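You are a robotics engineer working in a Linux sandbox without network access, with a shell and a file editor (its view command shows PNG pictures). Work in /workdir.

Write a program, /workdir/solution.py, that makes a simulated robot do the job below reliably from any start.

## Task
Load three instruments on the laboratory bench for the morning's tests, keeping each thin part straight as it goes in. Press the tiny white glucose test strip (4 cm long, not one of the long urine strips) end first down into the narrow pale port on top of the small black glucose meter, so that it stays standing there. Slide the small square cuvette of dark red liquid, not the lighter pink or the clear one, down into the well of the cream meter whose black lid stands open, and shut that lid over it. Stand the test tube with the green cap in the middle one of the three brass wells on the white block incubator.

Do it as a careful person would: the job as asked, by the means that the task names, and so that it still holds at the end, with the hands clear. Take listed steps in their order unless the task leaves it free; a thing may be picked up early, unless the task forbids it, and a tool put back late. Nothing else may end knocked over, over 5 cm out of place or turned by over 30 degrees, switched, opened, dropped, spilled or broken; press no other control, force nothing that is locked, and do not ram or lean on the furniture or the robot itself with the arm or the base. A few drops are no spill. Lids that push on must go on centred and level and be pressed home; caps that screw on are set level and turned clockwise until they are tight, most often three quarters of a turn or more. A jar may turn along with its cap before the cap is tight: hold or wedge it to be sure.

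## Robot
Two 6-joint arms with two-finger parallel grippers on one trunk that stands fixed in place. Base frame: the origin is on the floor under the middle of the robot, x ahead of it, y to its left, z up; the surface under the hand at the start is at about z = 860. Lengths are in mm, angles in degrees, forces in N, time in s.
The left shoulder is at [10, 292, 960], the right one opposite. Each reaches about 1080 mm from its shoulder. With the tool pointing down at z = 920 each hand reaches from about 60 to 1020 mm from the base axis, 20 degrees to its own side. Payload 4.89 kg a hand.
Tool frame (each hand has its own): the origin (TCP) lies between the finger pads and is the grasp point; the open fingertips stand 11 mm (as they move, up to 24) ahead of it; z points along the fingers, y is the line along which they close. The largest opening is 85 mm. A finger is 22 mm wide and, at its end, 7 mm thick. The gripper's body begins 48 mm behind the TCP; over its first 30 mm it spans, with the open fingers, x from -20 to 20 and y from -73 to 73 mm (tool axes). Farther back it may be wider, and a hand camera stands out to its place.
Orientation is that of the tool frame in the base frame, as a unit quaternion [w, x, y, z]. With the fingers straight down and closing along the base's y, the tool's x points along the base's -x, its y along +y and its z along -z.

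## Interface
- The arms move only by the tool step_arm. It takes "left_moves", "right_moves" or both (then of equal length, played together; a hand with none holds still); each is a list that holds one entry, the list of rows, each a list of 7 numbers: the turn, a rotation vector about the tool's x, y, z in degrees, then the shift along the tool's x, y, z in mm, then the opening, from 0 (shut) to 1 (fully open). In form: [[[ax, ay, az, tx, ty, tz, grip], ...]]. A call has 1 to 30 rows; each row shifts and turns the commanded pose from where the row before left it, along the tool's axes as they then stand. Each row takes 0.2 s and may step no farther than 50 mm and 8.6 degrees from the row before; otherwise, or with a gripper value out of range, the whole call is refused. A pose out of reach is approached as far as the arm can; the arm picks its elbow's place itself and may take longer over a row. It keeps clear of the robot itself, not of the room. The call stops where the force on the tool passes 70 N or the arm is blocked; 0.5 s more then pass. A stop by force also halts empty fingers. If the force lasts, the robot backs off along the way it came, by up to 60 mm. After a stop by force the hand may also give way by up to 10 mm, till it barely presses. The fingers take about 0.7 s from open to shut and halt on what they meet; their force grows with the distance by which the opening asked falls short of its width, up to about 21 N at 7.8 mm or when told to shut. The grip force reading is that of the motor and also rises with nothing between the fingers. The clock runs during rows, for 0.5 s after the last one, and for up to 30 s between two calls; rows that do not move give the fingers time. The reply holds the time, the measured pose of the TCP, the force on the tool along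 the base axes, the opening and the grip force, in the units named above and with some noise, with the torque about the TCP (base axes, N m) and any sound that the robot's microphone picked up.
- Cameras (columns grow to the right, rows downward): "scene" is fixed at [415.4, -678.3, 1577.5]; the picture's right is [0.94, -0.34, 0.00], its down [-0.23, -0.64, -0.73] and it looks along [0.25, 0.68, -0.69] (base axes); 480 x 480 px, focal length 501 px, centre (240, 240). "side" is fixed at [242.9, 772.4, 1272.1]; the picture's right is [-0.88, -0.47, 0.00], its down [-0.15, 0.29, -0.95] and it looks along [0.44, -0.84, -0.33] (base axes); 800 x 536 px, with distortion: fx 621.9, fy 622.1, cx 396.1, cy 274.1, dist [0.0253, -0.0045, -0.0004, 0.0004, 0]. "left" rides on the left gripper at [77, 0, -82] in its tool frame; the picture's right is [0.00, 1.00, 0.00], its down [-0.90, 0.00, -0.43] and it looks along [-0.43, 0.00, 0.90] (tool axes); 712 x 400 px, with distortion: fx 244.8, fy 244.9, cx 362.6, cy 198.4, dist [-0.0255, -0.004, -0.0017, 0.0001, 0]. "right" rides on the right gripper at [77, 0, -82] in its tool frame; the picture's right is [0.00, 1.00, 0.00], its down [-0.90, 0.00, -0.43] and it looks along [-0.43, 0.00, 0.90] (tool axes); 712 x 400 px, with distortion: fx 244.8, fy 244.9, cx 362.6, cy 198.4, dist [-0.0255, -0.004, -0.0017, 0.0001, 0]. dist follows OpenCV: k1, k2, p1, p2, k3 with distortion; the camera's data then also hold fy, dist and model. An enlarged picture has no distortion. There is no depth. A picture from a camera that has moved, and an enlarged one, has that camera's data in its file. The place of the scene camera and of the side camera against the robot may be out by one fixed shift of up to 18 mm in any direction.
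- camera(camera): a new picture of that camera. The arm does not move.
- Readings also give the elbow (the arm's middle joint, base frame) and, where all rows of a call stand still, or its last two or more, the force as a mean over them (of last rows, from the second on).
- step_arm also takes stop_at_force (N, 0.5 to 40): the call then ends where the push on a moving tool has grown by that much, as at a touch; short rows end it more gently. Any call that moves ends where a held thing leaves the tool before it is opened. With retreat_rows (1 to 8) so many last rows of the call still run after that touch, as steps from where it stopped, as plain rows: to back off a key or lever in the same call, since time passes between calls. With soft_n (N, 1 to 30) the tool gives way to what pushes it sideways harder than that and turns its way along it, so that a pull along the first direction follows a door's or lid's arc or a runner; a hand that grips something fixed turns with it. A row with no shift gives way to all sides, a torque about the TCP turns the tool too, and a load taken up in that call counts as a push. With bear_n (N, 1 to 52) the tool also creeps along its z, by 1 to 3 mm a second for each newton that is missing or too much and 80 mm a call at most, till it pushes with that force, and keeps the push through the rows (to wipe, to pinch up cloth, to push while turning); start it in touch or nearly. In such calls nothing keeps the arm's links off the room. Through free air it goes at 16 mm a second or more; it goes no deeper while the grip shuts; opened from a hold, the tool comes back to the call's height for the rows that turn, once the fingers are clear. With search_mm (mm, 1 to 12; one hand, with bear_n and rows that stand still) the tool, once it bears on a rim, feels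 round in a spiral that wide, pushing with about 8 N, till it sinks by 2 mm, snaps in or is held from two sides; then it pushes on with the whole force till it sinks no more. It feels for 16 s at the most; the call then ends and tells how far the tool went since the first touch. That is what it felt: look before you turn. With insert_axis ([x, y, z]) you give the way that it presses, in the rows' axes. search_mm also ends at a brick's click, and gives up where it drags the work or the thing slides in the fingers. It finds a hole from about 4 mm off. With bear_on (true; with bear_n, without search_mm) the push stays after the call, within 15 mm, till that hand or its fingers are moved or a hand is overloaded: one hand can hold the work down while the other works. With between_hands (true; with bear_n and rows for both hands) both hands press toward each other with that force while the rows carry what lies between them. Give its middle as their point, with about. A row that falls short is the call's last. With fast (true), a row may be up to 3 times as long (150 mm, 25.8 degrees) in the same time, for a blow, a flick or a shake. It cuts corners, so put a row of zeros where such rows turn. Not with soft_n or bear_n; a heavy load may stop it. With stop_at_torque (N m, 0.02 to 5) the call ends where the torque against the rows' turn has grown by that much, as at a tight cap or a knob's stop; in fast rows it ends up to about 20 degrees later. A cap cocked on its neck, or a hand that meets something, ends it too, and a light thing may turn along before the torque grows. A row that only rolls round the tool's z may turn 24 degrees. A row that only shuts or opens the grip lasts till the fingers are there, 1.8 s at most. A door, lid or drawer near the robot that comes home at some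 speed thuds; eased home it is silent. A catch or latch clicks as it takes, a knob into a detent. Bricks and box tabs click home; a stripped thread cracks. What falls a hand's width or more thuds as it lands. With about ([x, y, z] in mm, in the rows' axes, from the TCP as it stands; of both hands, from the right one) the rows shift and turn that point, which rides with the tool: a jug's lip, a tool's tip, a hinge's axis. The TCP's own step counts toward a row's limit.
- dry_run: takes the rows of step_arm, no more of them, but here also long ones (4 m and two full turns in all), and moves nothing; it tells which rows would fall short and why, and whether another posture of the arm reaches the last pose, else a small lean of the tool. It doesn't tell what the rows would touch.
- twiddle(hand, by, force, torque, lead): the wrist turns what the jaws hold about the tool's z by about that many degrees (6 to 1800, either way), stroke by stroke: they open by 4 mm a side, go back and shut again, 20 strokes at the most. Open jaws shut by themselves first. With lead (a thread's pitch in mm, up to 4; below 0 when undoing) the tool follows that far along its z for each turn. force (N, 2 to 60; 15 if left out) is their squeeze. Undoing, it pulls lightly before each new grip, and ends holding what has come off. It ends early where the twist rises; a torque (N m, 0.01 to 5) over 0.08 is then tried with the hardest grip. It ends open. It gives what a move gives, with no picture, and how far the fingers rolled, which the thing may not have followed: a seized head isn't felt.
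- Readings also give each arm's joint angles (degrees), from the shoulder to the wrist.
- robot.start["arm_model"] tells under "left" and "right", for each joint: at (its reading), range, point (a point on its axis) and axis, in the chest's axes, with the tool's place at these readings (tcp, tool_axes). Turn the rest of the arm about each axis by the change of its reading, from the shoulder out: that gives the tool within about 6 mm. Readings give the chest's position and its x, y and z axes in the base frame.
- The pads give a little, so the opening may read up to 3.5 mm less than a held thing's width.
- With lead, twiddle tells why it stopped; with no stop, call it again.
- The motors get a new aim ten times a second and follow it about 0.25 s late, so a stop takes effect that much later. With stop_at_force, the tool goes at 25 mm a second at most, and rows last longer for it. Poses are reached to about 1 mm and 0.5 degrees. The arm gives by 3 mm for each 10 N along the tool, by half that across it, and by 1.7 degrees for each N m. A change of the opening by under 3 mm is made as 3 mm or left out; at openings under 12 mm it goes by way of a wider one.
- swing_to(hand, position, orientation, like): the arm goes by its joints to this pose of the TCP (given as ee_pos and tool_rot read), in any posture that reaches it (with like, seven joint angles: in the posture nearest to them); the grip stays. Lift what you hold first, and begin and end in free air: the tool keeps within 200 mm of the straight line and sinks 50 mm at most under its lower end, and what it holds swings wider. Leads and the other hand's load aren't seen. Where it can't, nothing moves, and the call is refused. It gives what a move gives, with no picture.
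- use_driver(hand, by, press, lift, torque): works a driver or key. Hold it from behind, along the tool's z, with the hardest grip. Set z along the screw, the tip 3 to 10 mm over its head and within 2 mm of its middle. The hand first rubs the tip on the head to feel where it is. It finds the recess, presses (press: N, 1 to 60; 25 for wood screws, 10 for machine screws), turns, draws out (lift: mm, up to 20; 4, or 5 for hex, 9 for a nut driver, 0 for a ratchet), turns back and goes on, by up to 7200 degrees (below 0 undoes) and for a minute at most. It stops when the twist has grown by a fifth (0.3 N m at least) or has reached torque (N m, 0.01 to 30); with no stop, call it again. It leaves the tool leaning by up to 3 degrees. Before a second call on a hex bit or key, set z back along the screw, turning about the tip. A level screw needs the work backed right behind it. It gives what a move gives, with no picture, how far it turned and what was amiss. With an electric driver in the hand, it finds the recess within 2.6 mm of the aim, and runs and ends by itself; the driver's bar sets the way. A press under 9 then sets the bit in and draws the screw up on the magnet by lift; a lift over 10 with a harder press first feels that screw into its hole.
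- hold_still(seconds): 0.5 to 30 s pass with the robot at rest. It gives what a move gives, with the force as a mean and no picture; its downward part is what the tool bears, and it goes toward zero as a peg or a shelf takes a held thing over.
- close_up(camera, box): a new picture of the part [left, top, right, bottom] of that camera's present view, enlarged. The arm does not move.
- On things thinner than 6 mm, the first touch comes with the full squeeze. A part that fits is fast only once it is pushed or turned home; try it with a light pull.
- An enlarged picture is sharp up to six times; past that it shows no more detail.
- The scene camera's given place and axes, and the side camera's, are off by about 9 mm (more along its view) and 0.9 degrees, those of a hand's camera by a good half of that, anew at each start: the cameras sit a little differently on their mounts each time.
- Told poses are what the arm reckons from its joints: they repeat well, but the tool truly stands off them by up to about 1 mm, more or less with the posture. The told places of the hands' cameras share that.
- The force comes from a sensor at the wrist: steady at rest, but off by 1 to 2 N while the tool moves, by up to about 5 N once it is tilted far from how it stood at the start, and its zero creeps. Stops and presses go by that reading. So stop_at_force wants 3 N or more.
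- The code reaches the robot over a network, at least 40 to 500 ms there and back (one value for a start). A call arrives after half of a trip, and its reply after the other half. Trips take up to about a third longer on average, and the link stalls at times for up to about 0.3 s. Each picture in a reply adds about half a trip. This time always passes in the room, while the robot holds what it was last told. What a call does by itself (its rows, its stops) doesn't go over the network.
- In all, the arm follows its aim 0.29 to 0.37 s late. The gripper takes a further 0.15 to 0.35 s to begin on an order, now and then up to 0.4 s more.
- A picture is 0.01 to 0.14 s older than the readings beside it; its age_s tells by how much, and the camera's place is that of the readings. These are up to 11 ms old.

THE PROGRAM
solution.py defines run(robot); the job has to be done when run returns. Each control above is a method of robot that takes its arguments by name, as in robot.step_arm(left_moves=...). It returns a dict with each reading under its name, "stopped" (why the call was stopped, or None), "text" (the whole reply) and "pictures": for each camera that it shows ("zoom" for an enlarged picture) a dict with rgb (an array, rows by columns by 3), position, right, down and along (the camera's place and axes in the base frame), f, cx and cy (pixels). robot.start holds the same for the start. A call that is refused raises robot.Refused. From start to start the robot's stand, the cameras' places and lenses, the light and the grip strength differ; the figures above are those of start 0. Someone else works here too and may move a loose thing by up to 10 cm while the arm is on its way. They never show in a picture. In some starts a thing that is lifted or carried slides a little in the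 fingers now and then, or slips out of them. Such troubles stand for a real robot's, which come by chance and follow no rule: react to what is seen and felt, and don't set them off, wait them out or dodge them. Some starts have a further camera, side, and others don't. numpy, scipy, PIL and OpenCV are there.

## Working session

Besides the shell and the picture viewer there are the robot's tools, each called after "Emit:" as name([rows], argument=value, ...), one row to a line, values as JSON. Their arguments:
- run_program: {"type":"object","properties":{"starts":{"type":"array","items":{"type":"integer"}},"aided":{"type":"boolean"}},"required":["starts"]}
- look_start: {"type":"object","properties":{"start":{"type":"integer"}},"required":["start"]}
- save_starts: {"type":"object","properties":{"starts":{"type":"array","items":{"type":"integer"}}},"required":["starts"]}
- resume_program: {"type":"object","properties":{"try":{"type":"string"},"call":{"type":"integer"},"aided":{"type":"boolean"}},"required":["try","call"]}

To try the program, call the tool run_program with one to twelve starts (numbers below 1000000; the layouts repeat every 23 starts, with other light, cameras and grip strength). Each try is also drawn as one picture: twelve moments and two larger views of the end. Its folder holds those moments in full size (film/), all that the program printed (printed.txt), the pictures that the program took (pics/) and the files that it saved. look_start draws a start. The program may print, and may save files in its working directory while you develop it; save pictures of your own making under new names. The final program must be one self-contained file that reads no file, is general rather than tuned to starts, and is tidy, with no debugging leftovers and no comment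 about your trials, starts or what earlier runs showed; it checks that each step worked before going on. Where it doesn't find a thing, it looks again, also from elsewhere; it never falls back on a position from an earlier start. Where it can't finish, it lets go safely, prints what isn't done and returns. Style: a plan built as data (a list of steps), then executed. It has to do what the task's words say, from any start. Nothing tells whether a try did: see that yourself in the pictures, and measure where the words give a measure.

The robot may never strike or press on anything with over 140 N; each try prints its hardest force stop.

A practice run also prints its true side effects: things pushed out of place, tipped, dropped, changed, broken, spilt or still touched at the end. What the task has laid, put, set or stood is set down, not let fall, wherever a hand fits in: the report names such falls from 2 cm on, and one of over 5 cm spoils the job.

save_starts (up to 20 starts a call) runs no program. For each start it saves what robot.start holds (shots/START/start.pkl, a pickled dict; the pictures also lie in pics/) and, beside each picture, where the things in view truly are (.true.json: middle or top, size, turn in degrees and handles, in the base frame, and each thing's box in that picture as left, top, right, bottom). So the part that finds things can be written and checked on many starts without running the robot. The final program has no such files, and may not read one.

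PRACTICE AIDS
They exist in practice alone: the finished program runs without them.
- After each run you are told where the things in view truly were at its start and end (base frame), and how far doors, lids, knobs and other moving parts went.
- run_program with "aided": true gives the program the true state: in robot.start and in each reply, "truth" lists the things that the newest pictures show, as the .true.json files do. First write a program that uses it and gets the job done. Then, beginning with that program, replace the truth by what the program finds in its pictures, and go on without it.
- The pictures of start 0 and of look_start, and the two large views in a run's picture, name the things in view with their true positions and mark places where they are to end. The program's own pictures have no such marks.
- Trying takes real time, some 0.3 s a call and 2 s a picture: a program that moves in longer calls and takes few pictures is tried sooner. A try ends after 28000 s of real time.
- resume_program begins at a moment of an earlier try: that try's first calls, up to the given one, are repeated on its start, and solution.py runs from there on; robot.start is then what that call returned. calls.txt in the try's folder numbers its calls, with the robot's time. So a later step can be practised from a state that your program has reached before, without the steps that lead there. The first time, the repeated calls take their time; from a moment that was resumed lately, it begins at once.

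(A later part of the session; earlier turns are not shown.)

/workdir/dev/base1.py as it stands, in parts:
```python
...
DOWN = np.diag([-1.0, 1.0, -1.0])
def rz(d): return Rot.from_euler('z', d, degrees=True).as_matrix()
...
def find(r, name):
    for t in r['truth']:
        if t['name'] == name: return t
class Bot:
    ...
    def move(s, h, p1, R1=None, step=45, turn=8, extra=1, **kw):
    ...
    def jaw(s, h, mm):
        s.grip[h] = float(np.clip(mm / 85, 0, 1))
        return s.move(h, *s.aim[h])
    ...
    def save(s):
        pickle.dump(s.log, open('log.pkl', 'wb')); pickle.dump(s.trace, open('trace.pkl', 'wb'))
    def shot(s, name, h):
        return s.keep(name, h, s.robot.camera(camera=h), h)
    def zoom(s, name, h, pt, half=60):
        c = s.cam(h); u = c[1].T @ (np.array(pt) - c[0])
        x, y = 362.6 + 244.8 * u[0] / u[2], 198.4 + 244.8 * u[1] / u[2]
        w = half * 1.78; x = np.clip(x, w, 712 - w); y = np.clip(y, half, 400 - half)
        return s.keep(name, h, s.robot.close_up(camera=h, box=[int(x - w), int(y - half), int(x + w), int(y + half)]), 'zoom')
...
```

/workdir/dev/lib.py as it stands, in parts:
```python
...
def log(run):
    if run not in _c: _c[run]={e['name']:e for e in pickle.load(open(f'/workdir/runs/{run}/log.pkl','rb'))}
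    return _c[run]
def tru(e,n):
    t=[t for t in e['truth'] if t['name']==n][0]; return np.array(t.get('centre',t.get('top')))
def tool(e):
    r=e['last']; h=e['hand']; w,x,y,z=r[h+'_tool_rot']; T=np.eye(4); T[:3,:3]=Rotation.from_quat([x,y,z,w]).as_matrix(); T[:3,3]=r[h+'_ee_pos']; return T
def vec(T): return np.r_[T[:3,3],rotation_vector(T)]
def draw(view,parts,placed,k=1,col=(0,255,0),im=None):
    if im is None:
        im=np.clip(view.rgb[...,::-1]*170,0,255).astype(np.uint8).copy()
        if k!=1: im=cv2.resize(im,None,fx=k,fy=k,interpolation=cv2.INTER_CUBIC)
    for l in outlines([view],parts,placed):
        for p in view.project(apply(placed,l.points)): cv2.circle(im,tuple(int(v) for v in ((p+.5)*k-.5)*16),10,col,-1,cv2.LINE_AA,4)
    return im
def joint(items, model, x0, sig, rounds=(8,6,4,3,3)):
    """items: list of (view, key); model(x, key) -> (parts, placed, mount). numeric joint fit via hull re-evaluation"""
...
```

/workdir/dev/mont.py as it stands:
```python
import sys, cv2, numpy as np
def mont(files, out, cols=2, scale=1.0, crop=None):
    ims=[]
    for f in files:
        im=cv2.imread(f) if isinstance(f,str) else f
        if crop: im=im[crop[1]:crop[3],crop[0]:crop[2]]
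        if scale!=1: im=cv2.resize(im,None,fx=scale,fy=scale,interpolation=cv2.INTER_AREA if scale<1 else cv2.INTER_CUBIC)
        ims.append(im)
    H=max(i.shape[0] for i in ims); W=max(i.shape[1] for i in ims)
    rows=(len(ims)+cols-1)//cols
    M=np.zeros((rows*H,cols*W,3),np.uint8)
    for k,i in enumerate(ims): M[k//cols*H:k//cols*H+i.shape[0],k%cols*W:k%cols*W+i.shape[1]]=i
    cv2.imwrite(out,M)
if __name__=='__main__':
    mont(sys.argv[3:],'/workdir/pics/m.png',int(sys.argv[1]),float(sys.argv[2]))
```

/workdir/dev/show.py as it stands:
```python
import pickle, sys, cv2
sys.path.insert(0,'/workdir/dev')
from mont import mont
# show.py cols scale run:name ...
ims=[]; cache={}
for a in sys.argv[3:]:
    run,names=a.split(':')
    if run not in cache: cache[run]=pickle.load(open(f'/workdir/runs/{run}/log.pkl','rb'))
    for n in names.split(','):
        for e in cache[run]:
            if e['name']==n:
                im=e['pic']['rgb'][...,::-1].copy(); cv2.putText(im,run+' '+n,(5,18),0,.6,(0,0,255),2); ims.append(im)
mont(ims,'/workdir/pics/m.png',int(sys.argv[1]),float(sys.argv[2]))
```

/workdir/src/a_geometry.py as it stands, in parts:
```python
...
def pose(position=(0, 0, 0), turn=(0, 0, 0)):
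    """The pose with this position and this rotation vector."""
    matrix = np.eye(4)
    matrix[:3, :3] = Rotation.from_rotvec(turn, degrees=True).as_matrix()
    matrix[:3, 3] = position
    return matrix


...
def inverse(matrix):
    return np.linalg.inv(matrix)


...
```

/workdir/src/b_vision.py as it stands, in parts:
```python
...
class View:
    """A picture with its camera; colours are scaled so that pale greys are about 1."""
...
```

View /workdir/pics/m.png

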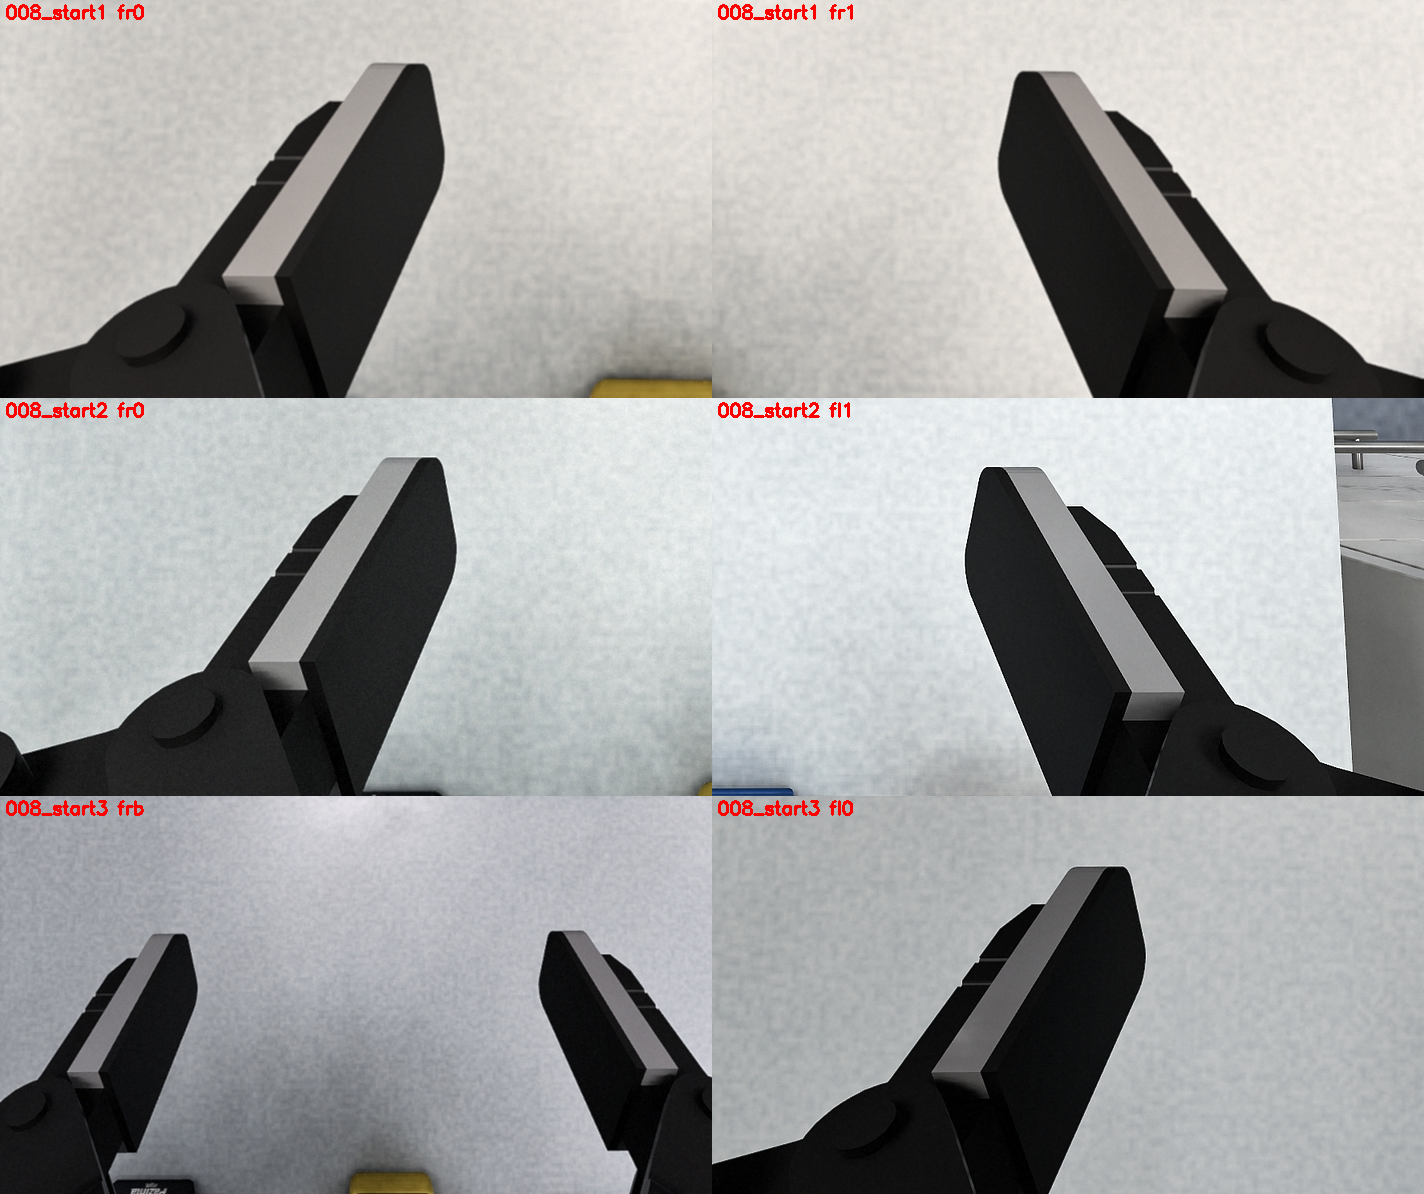

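```bash
cd /workdir; cat > dev/t_fing.py <<'EOF'
from lib import *
def fparts(d):
    xn,xf,yi,th,tip,r,bk=d
    arc=np.linspace(0,np.pi/2,7)
    prof=[(xn,-26),(xf,-26)]+[(xn-r+r*np.cos(a),tip-r+r*np.sin(a)) for a in arc]+[(xf+r-r*np.cos(a),tip-r+r*np.sin(a)) for a in arc]
    P=[]
    for s in(-1,1):
        P.append(Part(np.array([(x,s*y,z) for x,z in prof for y in(yi,yi+th)]),'dark',lambda x,y,z:z>-24))
        P.append(Part(box((xn,xn),(s*(yi+th),s*(yi+th+bk)),(-26,0)),'light',lambda x,y,z:(z>-23)&(z<-3)&(abs(y)>47)))
    return P
if __name__=='__main__':
  D=[];ims=[]
  for s in range(1,7):
    L=log(f'008_start{s}'); m=np.load(f'dev/mount_r{s}.npy'); M=pose(m[:3],m[3:])
    T=tool(L['fr0']); views=[View(L[k]['pic'],M) for k in('fr0','fr1','frb')]
    d0=[11,-11,42.5,1.5,11,3,5]
    f=fit(views,fparts(d0),T,[3,3,3,1,1,1],3)
    print(s,vec(inverse(T)@f.pose),'%.2f'%f.quality)
    x,sd,q=joint([(v,0) for v in views],lambda x,k:(fparts(x[6:]),T@pose(x[:3],x[3:6]),M),np.r_[vec(inverse(T)@f.pose),d0],[.5,1,.5,1,1,1]+[1]*7,(8,6,4,3,3))
    print('   ',x,'sd %.2f q %.2f'%(sd,q))
    if s<3: ims+=[draw(v,fparts(x[6:]),T@pose(x[:3],x[3:6])) for v in views[:2]]
  mont(ims,'/workdir/pics/m.png',2,1)
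EOF
python3 dev/t_fing.py
```

```text
1 [ 0.08 -0.4   0.27 -0.2   0.01  0.04] 0.94
    [  0.09  -0.39   0.28  -0.19   0.08   0.06  10.93 -10.89  42.49   1.49  11.03   4.84   5.12] sd 0.13 q 1.00
2 [ 0.27  1.02 -1.74  0.45 -0.14  0.14] 0.94
    [  0.22   1.06  -1.71   0.49  -0.11   0.22  10.8  -11.    42.55   1.59  11.12   4.73   5.07] sd 0.20 q 1.00
3 [ 1.87  1.46 -0.36  0.67 -0.77  0.09] 0.95
    [  1.85   1.47  -0.35   0.69  -0.8    0.14  10.89 -10.95  42.5    1.54  11.04   4.8    5.07] sd 0.15 q 1.00
4 [ 0.21  1.29 -0.67  0.78  0.1   0.33] 0.95
    [  0.22   1.29  -0.66   0.8    0.19   0.34  10.92 -10.89  42.49   1.5   11.03   4.87   5.12] sd 0.13 q 1.00
5 [ 3.03  1.37 -1.31  0.73 -1.64  0.21] 0.95
    [  3.02   1.38  -1.31   0.74  -1.73   0.24  10.92 -10.94  42.47   1.55  10.99   4.86   5.05] sd 0.07 q 1.00
6 [ 0.4  -0.39  1.61 -0.46 -0.19 -0.45] 0.94
    [  0.4   -0.39   1.61  -0.47  -0.18  -0.46  10.94 -10.95  42.47   1.57  10.99   4.84   5.02] sd 0.07 q 1.00
```

View /workdir/pics/m.png

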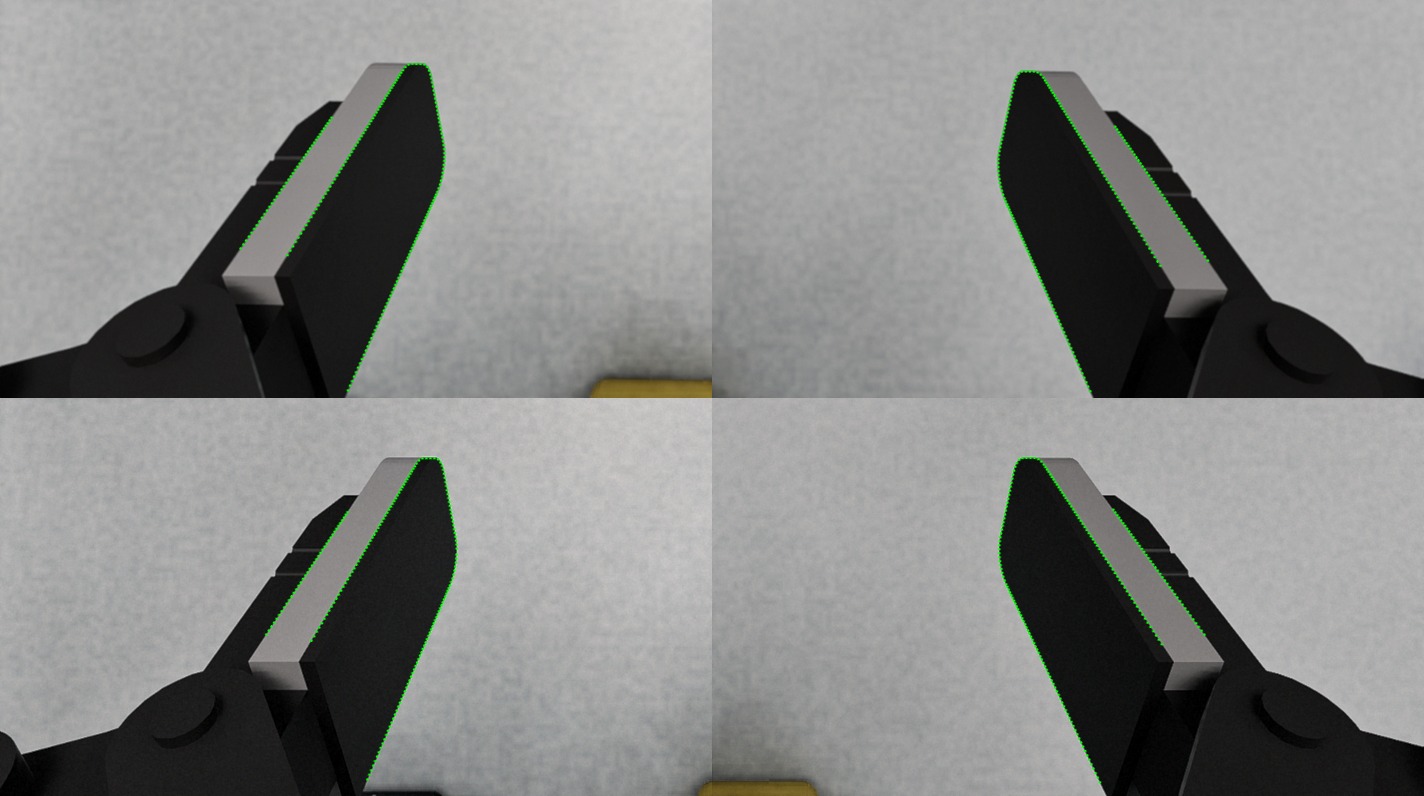

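```bash
cd /workdir
cat > dev/t_f2.py <<'EOF'
from lib import *
from t_fing import fparts
FP=fparts([10.92,-10.92,42.49,1.53,11.02,4.83,5.08])
def mount(s,h):
    L=log(f'008_start{s}'); T=tool(L[f'f{h}0']); views=[View(L[f'f{h}{k}']['pic']) for k in '01b']
    f=fit(views[2:],FP,T,[8,8,8,2,2,2],15)
    f=fit(views,FP,f.pose,[8,8,8,2,2,2],0)
    f=fit(views,FP,f.pose,[8,8,8,2,2,2],0)
    c=views[0].told
    return inverse(c)@T@inverse(f.pose)@c,f.quality
def parts(d): return [Part(box((-d[0],d[0]),(-d[1],d[1]),(-16,0),d[2]),'light',lambda x,y,z:z>-11),Part(box((-d[3],d[3]),(-d[4],d[4]),(d[5],d[5])),'dark')]
for s in range(1,7):
    M,q=mount(s,'r'); Ml,ql=mount(s,'l'); np.save(f'dev/fm_r{s}.npy',M); np.save(f'dev/fm_l{s}.npy',Ml)
    print(s,vec(M),'%.2f'%q,vec(Ml),'%.2f'%ql)
    L=log(f'007_start{s}'); P=pose(tru(L['cal0'],'glucose meter strip port')+[0,0,14])
    for k in range(6):
        v=View(L['cal%d'%k]['pic'],M)
        f=fit([v],parts([12,14.1,1,1.22,3.96,-.3]),P,[5,5,5,.01,.01,2],6)
        g=fit([v],parts([12,14.1,1,1.22,3.96,-.3]),P,[5,5,.001,.01,.01,2],6)
        print('    ',k,vec(inverse(P)@f.pose)[[0,1,2,5]],'%.2f'%f.quality,vec(inverse(P)@g.pose)[[0,1,5]])
EOF
python3 dev/t_f2.py
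```

```text
1 [-0.43  0.15  4.28  0.34 -0.39 -0.59] 1.00 [-3.16  0.62  7.57 -0.29 -0.37  0.05] 1.00
     0 [ 0.41  0.12 -0.02 -0.12] 0.99 [ 0.41  0.11 -0.13]
     1 [-0.11 -0.31  0.53 -0.21] 0.56 [ 0.4  -0.03 -0.51]
     2 [0.1  0.27 0.49 0.02] 0.91 [0.36 0.27 0.02]
     3 [ 0.26 -0.09 -0.12 -0.04] 1.00 [ 0.25 -0.08 -0.04]
     4 [-0.21  0.44  0.6  -0.01] 0.99 [ 0.08 -0.09 -0.26]
     5 [-0.03 -0.19  0.25 -0.05] 0.88 [-0.12 -0.3  -0.04]
2 [-2.    0.72  2.23  0.63 -0.01 -0.03] 1.00 [ 4.07 -0.05  7.23 -0.35  0.34 -0.03] 1.00
     0 [-0.14 -0.26 -1.63  0.  ] 1.00 [-0.74 -0.27 -0.02]
     1 [-0.14 -0.17 -1.43 -0.24] 0.65 [-1.56 -0.94  0.33]
     2 [-0.17 -0.01 -1.37  0.07] 0.98 [-0.88 -0.02  0.  ]
     3 [-0.6  -0.12 -1.47  0.04] 1.00 [-0.67 -0.09  0.03]
     4 [-0.96 -0.01 -0.63  0.13] 1.00 [-1.27  0.54  0.27]
     5 [-0.46  0.   -0.98  0.02] 0.89 [-0.15  0.43 -0.02]
3 [-0.99 -4.73  3.69  0.05 -0.39  0.53] 1.00 [ 2.29 -0.75  0.73  0.16  0.26  0.41] 1.00
     0 [ 0.1  -0.45 -0.39  0.1 ] 1.00 [-0.06 -0.45  0.07]
     1 [-0.06 -0.32 -0.28 -0.15] 0.68 [-0.36 -0.46  0.02]
     2 [-0.02  0.28 -0.32  0.17] 0.89 [-0.2   0.26  0.14]
     3 [ 0.04 -0.96 -0.58  0.08] 0.99 [-0.01 -0.92  0.08]
     4 [-0.82 -0.64  0.86  0.26] 0.99 [-0.42 -1.43 -0.13]
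     5 [-0.48 -1.36  0.1   0.07] 0.85 [-0.52 -1.41  0.09]
4 [ 3.33 -0.56 -1.02 -0.13  0.16 -0.6 ] 1.00 [-0.29 -4.52  1.54 -0.26  0.05  0.25] 1.00
     0 [ 0.18 -0.05 -0.18 -0.08] 0.99 [ 0.12 -0.05 -0.09]
     1 [ 0.03 -0.01  0.14 -0.16] 0.63 [ 0.17  0.06 -0.24]
     2 [-0.13  0.52 -0.14  0.  ] 0.94 [-0.2   0.52 -0.  ]
     3 [-0.07 -0.39 -0.43 -0.06] 1.00 [-0.08 -0.36 -0.07]
     4 [-0.72  0.18  0.52  0.03] 0.99 [-0.49 -0.29 -0.18]
     5 [-0.44 -0.18 -0.09 -0.03] 0.90 [-0.41 -0.14 -0.04]
5 [ 1.25 -1.23 -1.66 -0.19  0.54  0.55] 1.00 [-0.09  0.53  4.29 -0.23  0.3  -0.16] 1.00
     0 [ 0.17 -0.38 -0.82  0.06] 1.00 [-0.14 -0.37  0.08]
     1 [-0.02 -0.25 -0.2  -0.07] 0.75 [-0.24 -0.35 -0.01]
     2 [-0.06  0.28 -0.63  0.09] 0.97 [-0.41  0.27  0.06]
     3 [-0.02 -0.62 -0.92  0.02] 1.00 [-0.07 -0.57  0.02]
     4 [-0.41 -0.59  0.5   0.29] 1.00 [-0.18 -1.04  0.09]
     5 [-0.28 -0.76 -0.15  0.02] 0.89 [-0.23 -0.69  0.01]
6 [ 0.82 10.01 -2.15 -0.19 -0.11  0.01] 0.42 [ 3.74  3.38  0.1  -0.31 -0.48  0.04] 1.00
     0 [ 0.96 -0.13 14.98 -0.07] 0.99 [ 7.08 -1.6   0.03]
     1 [-3.94  1.39 11.58  0.04] 0.84 [ 8.1   8.62 -0.12]
     2 [ 0.65 -0.3  14.96 -0.03] 0.83 [ 9.72  0.85 -0.19]
     3 [ 3.56 -3.42 14.26 -0.04] 1.00 [ 2.97 -5.21 -0.1 ]
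     4 [ 0.41  4.62 14.79 -0.2 ] 0.90 [ 8.01 -8.38 -0.08]
     5 [ 0.23 -0.54 14.98 -0.01] 0.72 [-5.53 -6.85 -0.1 ]
```

```bash
cd /workdir
cp dev/base1.py solution.py; cat >> solution.py <<'EOF'

def run(robot):
    b = Bot(robot)
    try: job(b)
    finally: b.save()
def job(b):
    np.set_printoptions(precision=1, suppress=True)
    def T(n):
        t = find(b.last, n); return np.array(t.get('centre', t.get('top')))
    h = 'right'; R = rz(-90) @ DOWN
    b.move(h, [600, -400, 1080], R); b.shot('a', h)
    b.move(h, T('glucose strip') + [0, 0, 60], R); b.jaw(h, 30)
    s = T('glucose strip'); g = s + [0, 0, 27]
    b.move(h, g, R, step=10, extra=2); b.jaw(h, 0); b.move(h, g + [0, 0, 30], R, step=8); b.move(h, g + [0, 0, 90], R)
    P = T('glucose meter strip port') + [0, 0, 47]
    b.move(h, P + [0, 0, 20], R, extra=2); b.zoom('z', h, P - [0, 0, 27], 34)
    for k, d in enumerate([(0.6, 0), (-0.9, 0), (1.3, 0), (0, 0.7), (0, -1.1), (0, 1.6), (2, 0), (0, -2.5)]):
        P0 = T('glucose meter strip port'); off = (T('glucose strip') - b.pose(h)[0])
        P = P0 + [d[0] - off[0], d[1] - off[1], 20 - off[2]]
        b.move(h, P + [0, 0, 17], R, extra=2); e = T('glucose strip') - P0
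        r = b.move(h, P + [0, 0, 4], R, step=1, stop_at_force=3)
        print(d, 'err', e[:2], 'tipz', round(T('glucose strip')[2] - 20 - P0[2], 1), 'F', r['right_ft_force'], bool(r['stopped']), 'off', T('glucose strip') - b.pose(h)[0], 'meter', T('glucose meter strip port') - P0)
        b.zoom('m%d' % k, h, P0 + [0, 0, 20], 34)
        b.move(h, b.aim[h][0] * [1, 1, 0] + [0, 0, P[2] + 17], R, step=4)
    for k, d in enumerate([(1.5, 1.0), (-0.8, 1.5)]):
        P0 = T('glucose meter strip port'); off = (T('glucose strip') - b.pose(h)[0])
        P = P0 + [d[0] - off[0], d[1] - off[1], 20 - off[2]]
        b.move(h, P + [0, 0, 15.5], R, extra=2); t = b.last['clock']
        r = b.move(h, P + [0, 0, 15.5], R, bear_n=4, search_mm=3)
        print(d, 'tipz', round(T('glucose strip')[2] - 20 - P0[2], 1), 'F', r['right_ft_force'], r['stopped'], r['clock'] - t, 'off', T('glucose strip') - b.pose(h)[0], 'meter', T('glucose meter strip port') - P0, r['text'][:300])
        b.zoom('n%d' % k, h, P0 + [0, 0, 20], 34); b.aim[h] = (b.pose(h)[0], R)
        b.move(h, b.aim[h][0] * [1, 1, 0] + [0, 0, P[2] + 17], R, step=4)
    print(find(b.last, 'glucose strip'))
EOF
```

```text
(no output)
```

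Emit:
run_program(starts=[1], aided=true)

```text
start 1: the program ran to its end; ended at 78 s after 50 calls; force stops 0; side effects: glucose strip is still touched; picture: runs/009_start1/film.png
truly, at the start (base frame, mm): glucose strip middle [640.0, -430.0, 884.0], turned -90.0 degrees; glucose meter strip port top [560.0, -470.0, 920.0], turned -90.0 degrees; sample cuvette middle [560.0, -110.0, 888.0], turned -90.0 degrees; haemoglobin meter cuvette well top [855.0, -130.0, 932.0], turned -90.0 degrees; haemoglobin meter lid middle [936.0, -130.0, 977.0], turned to 95.0 degrees (shut 0.0, open 95.0); reagent tube middle [550.0, 400.0, 915.0], turned -90.0 degrees; block incubator middle well top [855.0, 100.0, 948.0], turned -90.0 degrees; blood tube middle [530.0, 150.0, 915.0], turned -90.0 degrees; blood tube middle [570.0, 110.0, 915.0], turned -90.0 degrees; blood tube middle [530.0, 230.0, 915.0], turned -90.0 degrees; blood tube middle [570.0, 190.0, 915.0], turned -90.0 degrees; sponge middle [550.0, -280.0, 876.0]; sample rack middle [550.0, 170.0, 885.0], turned -90.0 degrees; sealed specimen pot middle [848.0, -291.0, 1357.0], turned -86.0 degrees; sealed specimen pot middle [848.0, -377.0, 1357.0], turned -85.0 degrees; glucose meter middle [545.0, -470.0, 897.0], turned -90.0 degrees
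truly, at the end (base frame, mm): glucose strip middle [558.0, -469.0, 956.0], turned -90.0 degrees; glucose meter strip port top [558.0, -469.0, 920.0], turned -90.0 degrees; sample cuvette middle [560.0, -110.0, 888.0], turned -90.0 degrees; haemoglobin meter cuvette well top [855.0, -130.0, 932.0], turned -90.0 degrees; haemoglobin meter lid middle [936.0, -130.0, 977.0], turned to 95.0 degrees (shut 0.0, open 95.0); reagent tube middle [550.0, 400.0, 915.0], turned -90.0 degrees; block incubator middle well top [855.0, 100.0, 948.0], turned -90.0 degrees; glucose meter middle [543.0, -469.0, 897.0], turned -90.0 degrees; dropper cap middle [550.0, -560.0, 911.0], turned -90.0 degrees; control dropper middle [550.0, -560.0, 890.0], turned -90.0 degrees; strip stand middle [640.0, -448.0, 869.0], turned -90.0 degrees; label printer power switch middle [718.0, -416.0, 902.0], turned to -0.0 degrees (shut 0.0, open 24.0); urine strip reader power switch middle [746.0, -550.0, 944.0], turned to -0.0 degrees (shut 0.0, open 24.0); label printer print key middle [750.0, -400.0, 937.0], slid to -0.0 (shut 0.0, open 2.0); sponge middle [550.0, -280.0, 876.0]; urine strip reader start key middle [747.0, -640.0, 944.0], slid to -0.0 (shut 0.0, open 2.0)
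truly, parts that move: haemoglobin meter lid turns from 0 (shut) to 95 (open) degrees: 95 at the start, 95 to 95 on the way, 95 at the end; label printer print key slides from 0 (shut) to 2 (open) mm: -0 at the start, -0 to -0 on the way, -0 at the end; label printer power switch turns from 0 (shut) to 24 (open) degrees: -0 at the start, -0 to -0 on the way, -0 at the end; urine strip reader power switch turns from 0 (shut) to 24 (open) degrees: -0 at the start, -0 to -0 on the way, -0 at the end; label printer lid turns from 0 (shut) to 95 (open) degrees: -0 at the start, -0 to -0 on the way, -0 at the end; urine strip reader start key slides from 0 (shut) to 2 (open) mm: -0 at the start, -0 to -0 on the way, -0 at the end
(0.6, 0) err [1. 1.] tipz 14.0 F [0.0, 0.1, 0.7] True off [ -0.2   0.4 -29.4] meter [0. 0. 0.]
(-0.9, 0) err [-2. -1.] tipz 14.0 F [0.5, -0.2, 0.7] True off [  0.3  -0.2 -28.9] meter [0. 0. 0.]
(1.3, 0) err [1. 1.] tipz 14.0 F [0.1, 0.2, 0.3] True off [ -0.3   0.1 -29.2] meter [0. 0. 0.]
(0, 0.7) err [0. 0.] tipz 4.0 F [0.1, -0.4, 0.4] False off [  0.1  -0.1 -29.4] meter [0. 0. 0.]
(0, -1.1) err [ 0. -2.] tipz 14.0 F [0.4, -0.5, 0.8] True off [ -0.2   0.3 -29.4] meter [0. 0. 0.]
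(0, 1.6) err [0. 1.] tipz 14.0 F [0.0, -0.2, 0.5] True off [ -0.4  -0.3 -29.3] meter [0. 0. 0.]
(2, 0) err [2. 0.] tipz 14.0 F [0.3, 0.1, 0.7] True off [ -0.1   0.  -28.9] meter [0. 0. 0.]
(0, -2.5) err [ 1. -2.] tipz 14.0 F [0.2, -0.3, 0.8] True off [  0.    0.1 -29.2] meter [0. 0. 0.]
(1.5, 1.0) tipz 0.0 F [0.4, 0.2, 0.7] stopped in row 2 (right hand): it sank and bears again, or is held from two sides; the commanded pose is now the measured one 7.200000000000003 off [ -0.3   0.5 -29.3] meter [-1.  1.  0.] clock: 65.7
left_ee_pos: [381.8, 70.4, 1243.5]
left_tool_rot: [0.0, 0.0, 1.0, 0.0]
left_ft_force: [0.0, 0.2, -0.2]
left_mean force: [0.0, 0.31, -0.29]
left_moment: [-0.03, 0.0, -0.01]
left_opening: 85.3
left_grasp_force: 0.0
left_joint angles: [31.0, -3.1, 0.0, 78.1, 75.1, 90.0, 31.0]
left_elbow: [3
(-0.8, 1.5) tipz 0.0 F [0.0, 0.1, 1.0] stopped in row 2 (right hand): it sank and bears again, or is held from two sides; the commanded pose is now the measured one 6.900000000000006 off [ -0.2   0.7 -28.9] meter [-1.  0.  0.] clock: 76.2
left_ee_pos: [381.8, 70.4, 1243.5]
left_tool_rot: [0.0, 0.0, 1.0, 0.0]
left_ft_force: [0.1, 0.3, -0.4]
left_mean force: [-0.04, 0.32, -0.27]
left_moment: [-0.05, 0.01, -0.01]
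left_opening: 85.3
left_grasp_force: 0.1
left_joint angles: [31.0, -3.1, 0.0, 78.1, 75.1, 90.0, 31.0]
left_elbow:
{'name': 'glucose strip', 'centre': [558.0, -469.0, 956.0], 'size': [7.0, 2.0, 40.0], 'yaw': -90.0, 'tilt': 0, 'foot_top_z': [936.0, 976.0]}
```

```bash
cd /workdir
python3 dev/show.py 3 .75 009_start1:z,m1,m5 007_start2:s1,s2,s3,s4,s5,s6,s7,s8 007_start4:s1
```

```text
(no output)
```

View /workdir/pics/m.png

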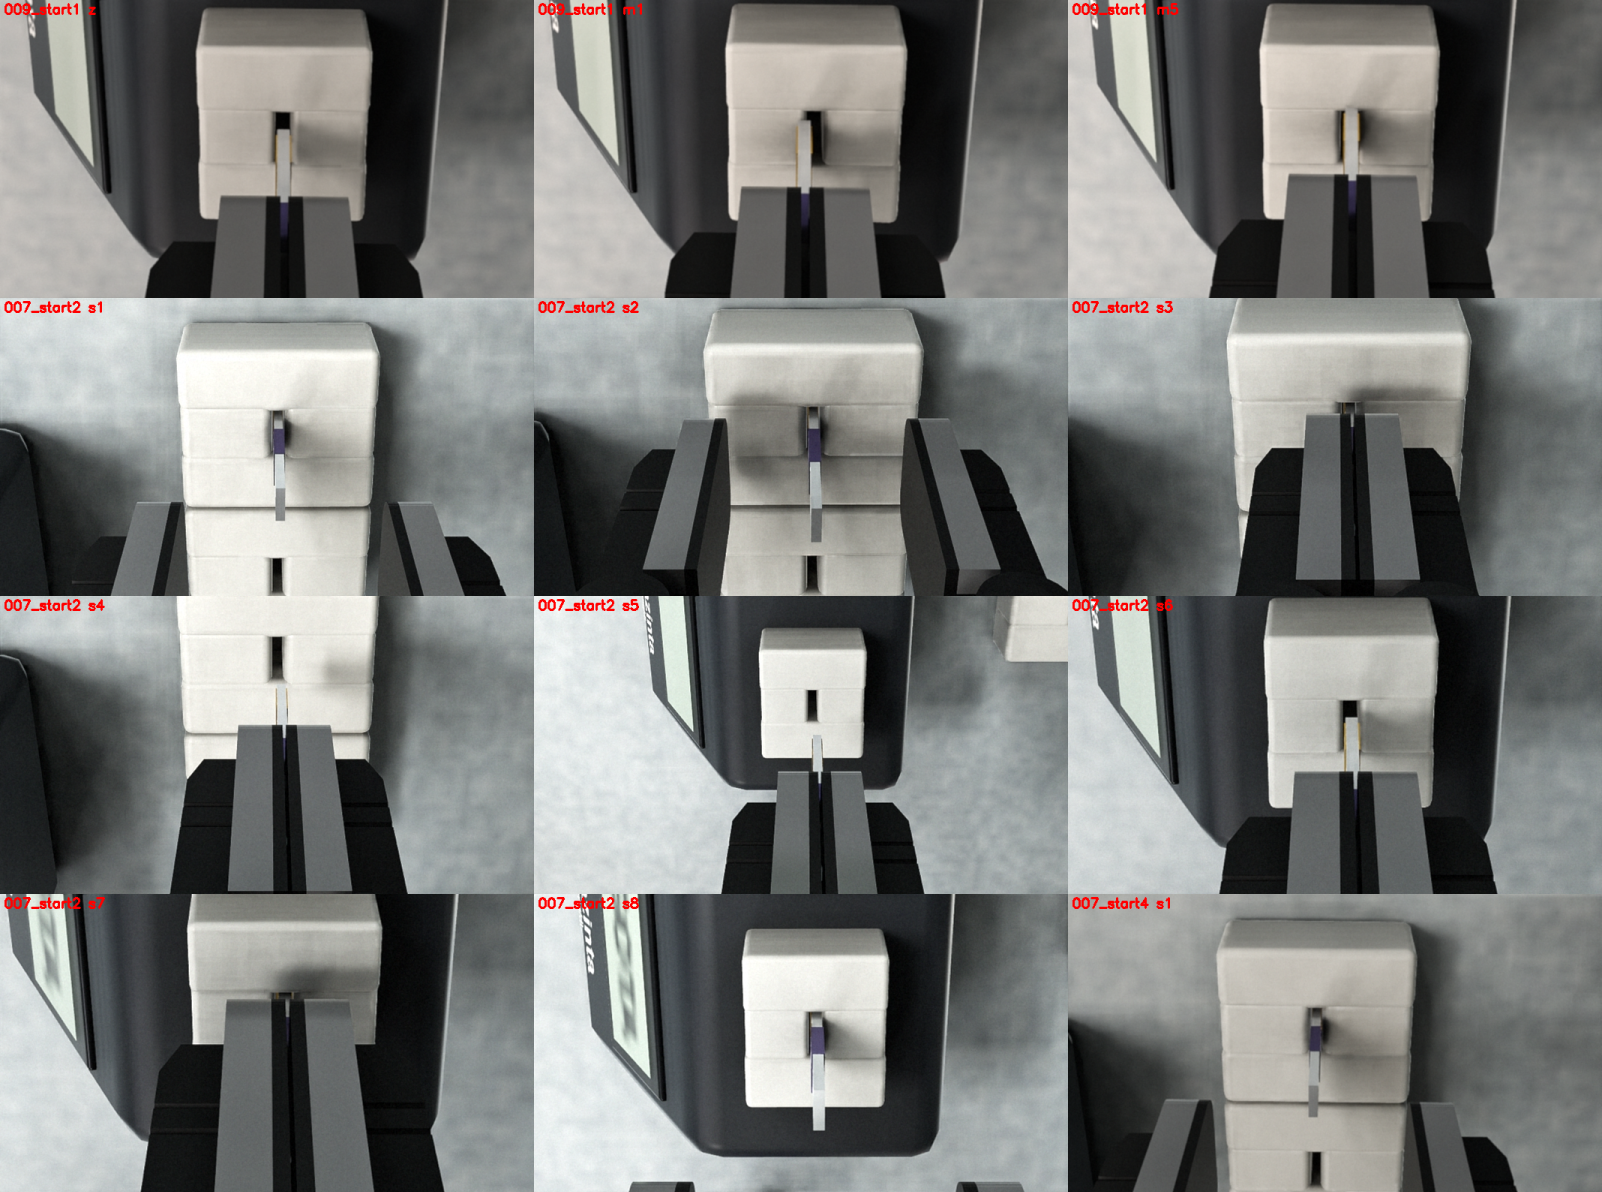

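```bash
cd /workdir; python3 dev/show.py 2 1 008_start1:sv_r0,sv_r1 008_start2:sv_r2,sv_l0 008_start3:sv_l1,sv_r0z
```

```text
(no output)
```

View /workdir/pics/m.png

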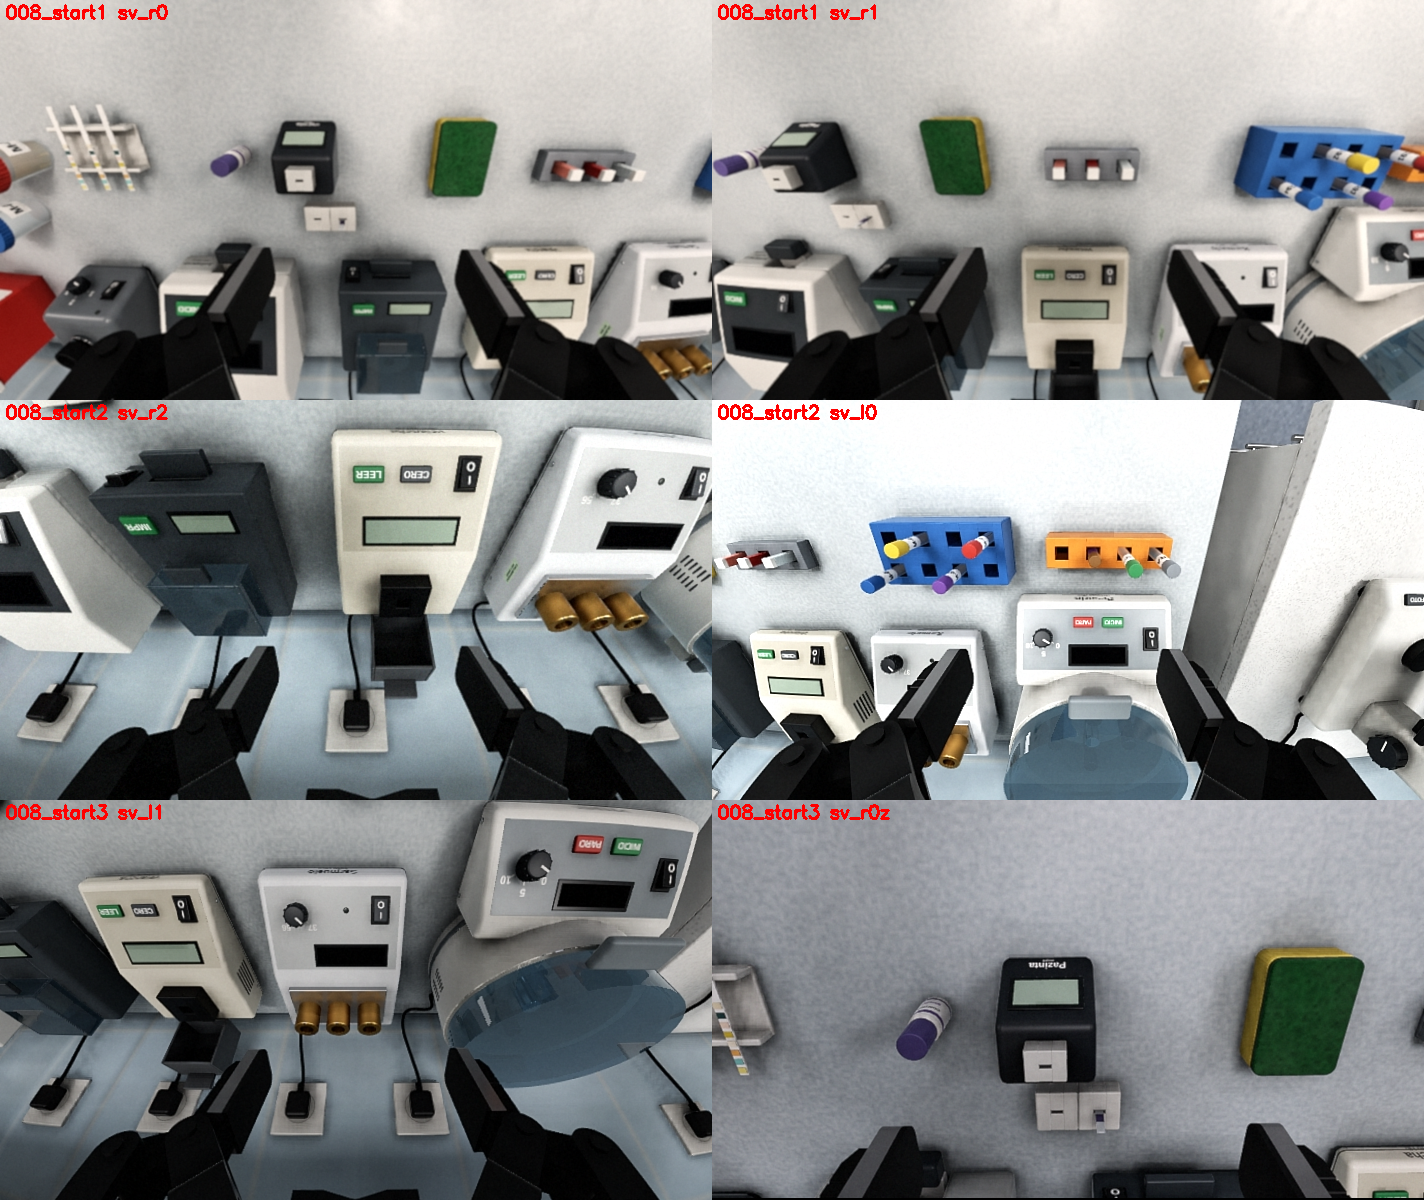

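```bash
cd /workdir; python3 dev/show.py 3 .75 007_start2:w0,w1,c1,c2,c4,c5,c6,c7,c8,l0,l9 007_start3:w1
```

```text
(no output)
```

View /workdir/pics/m.png

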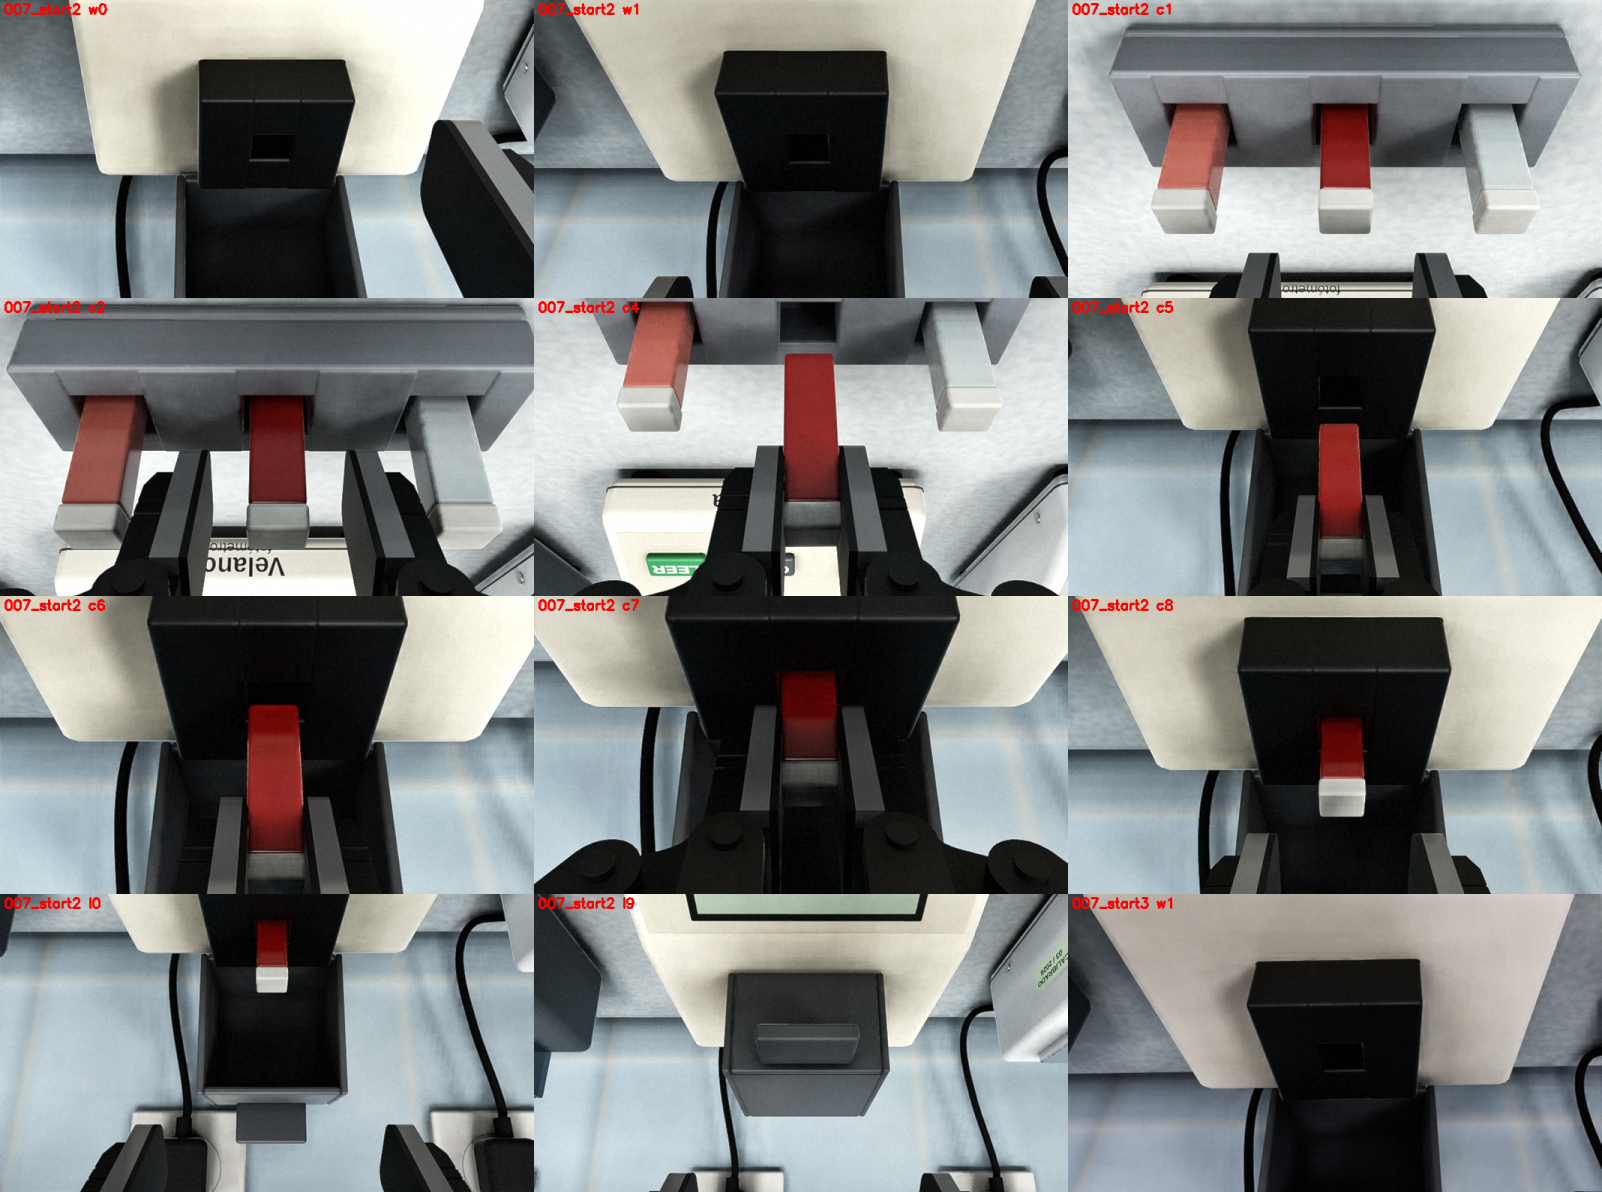

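```bash
cd /workdir; python3 dev/show.py 3 .75 007_start2:lcal0,lcal3,t1,t3,t4,t5,t6,t8,t9 008_start3:i0,i1,i2
```

```text
(no output)
```

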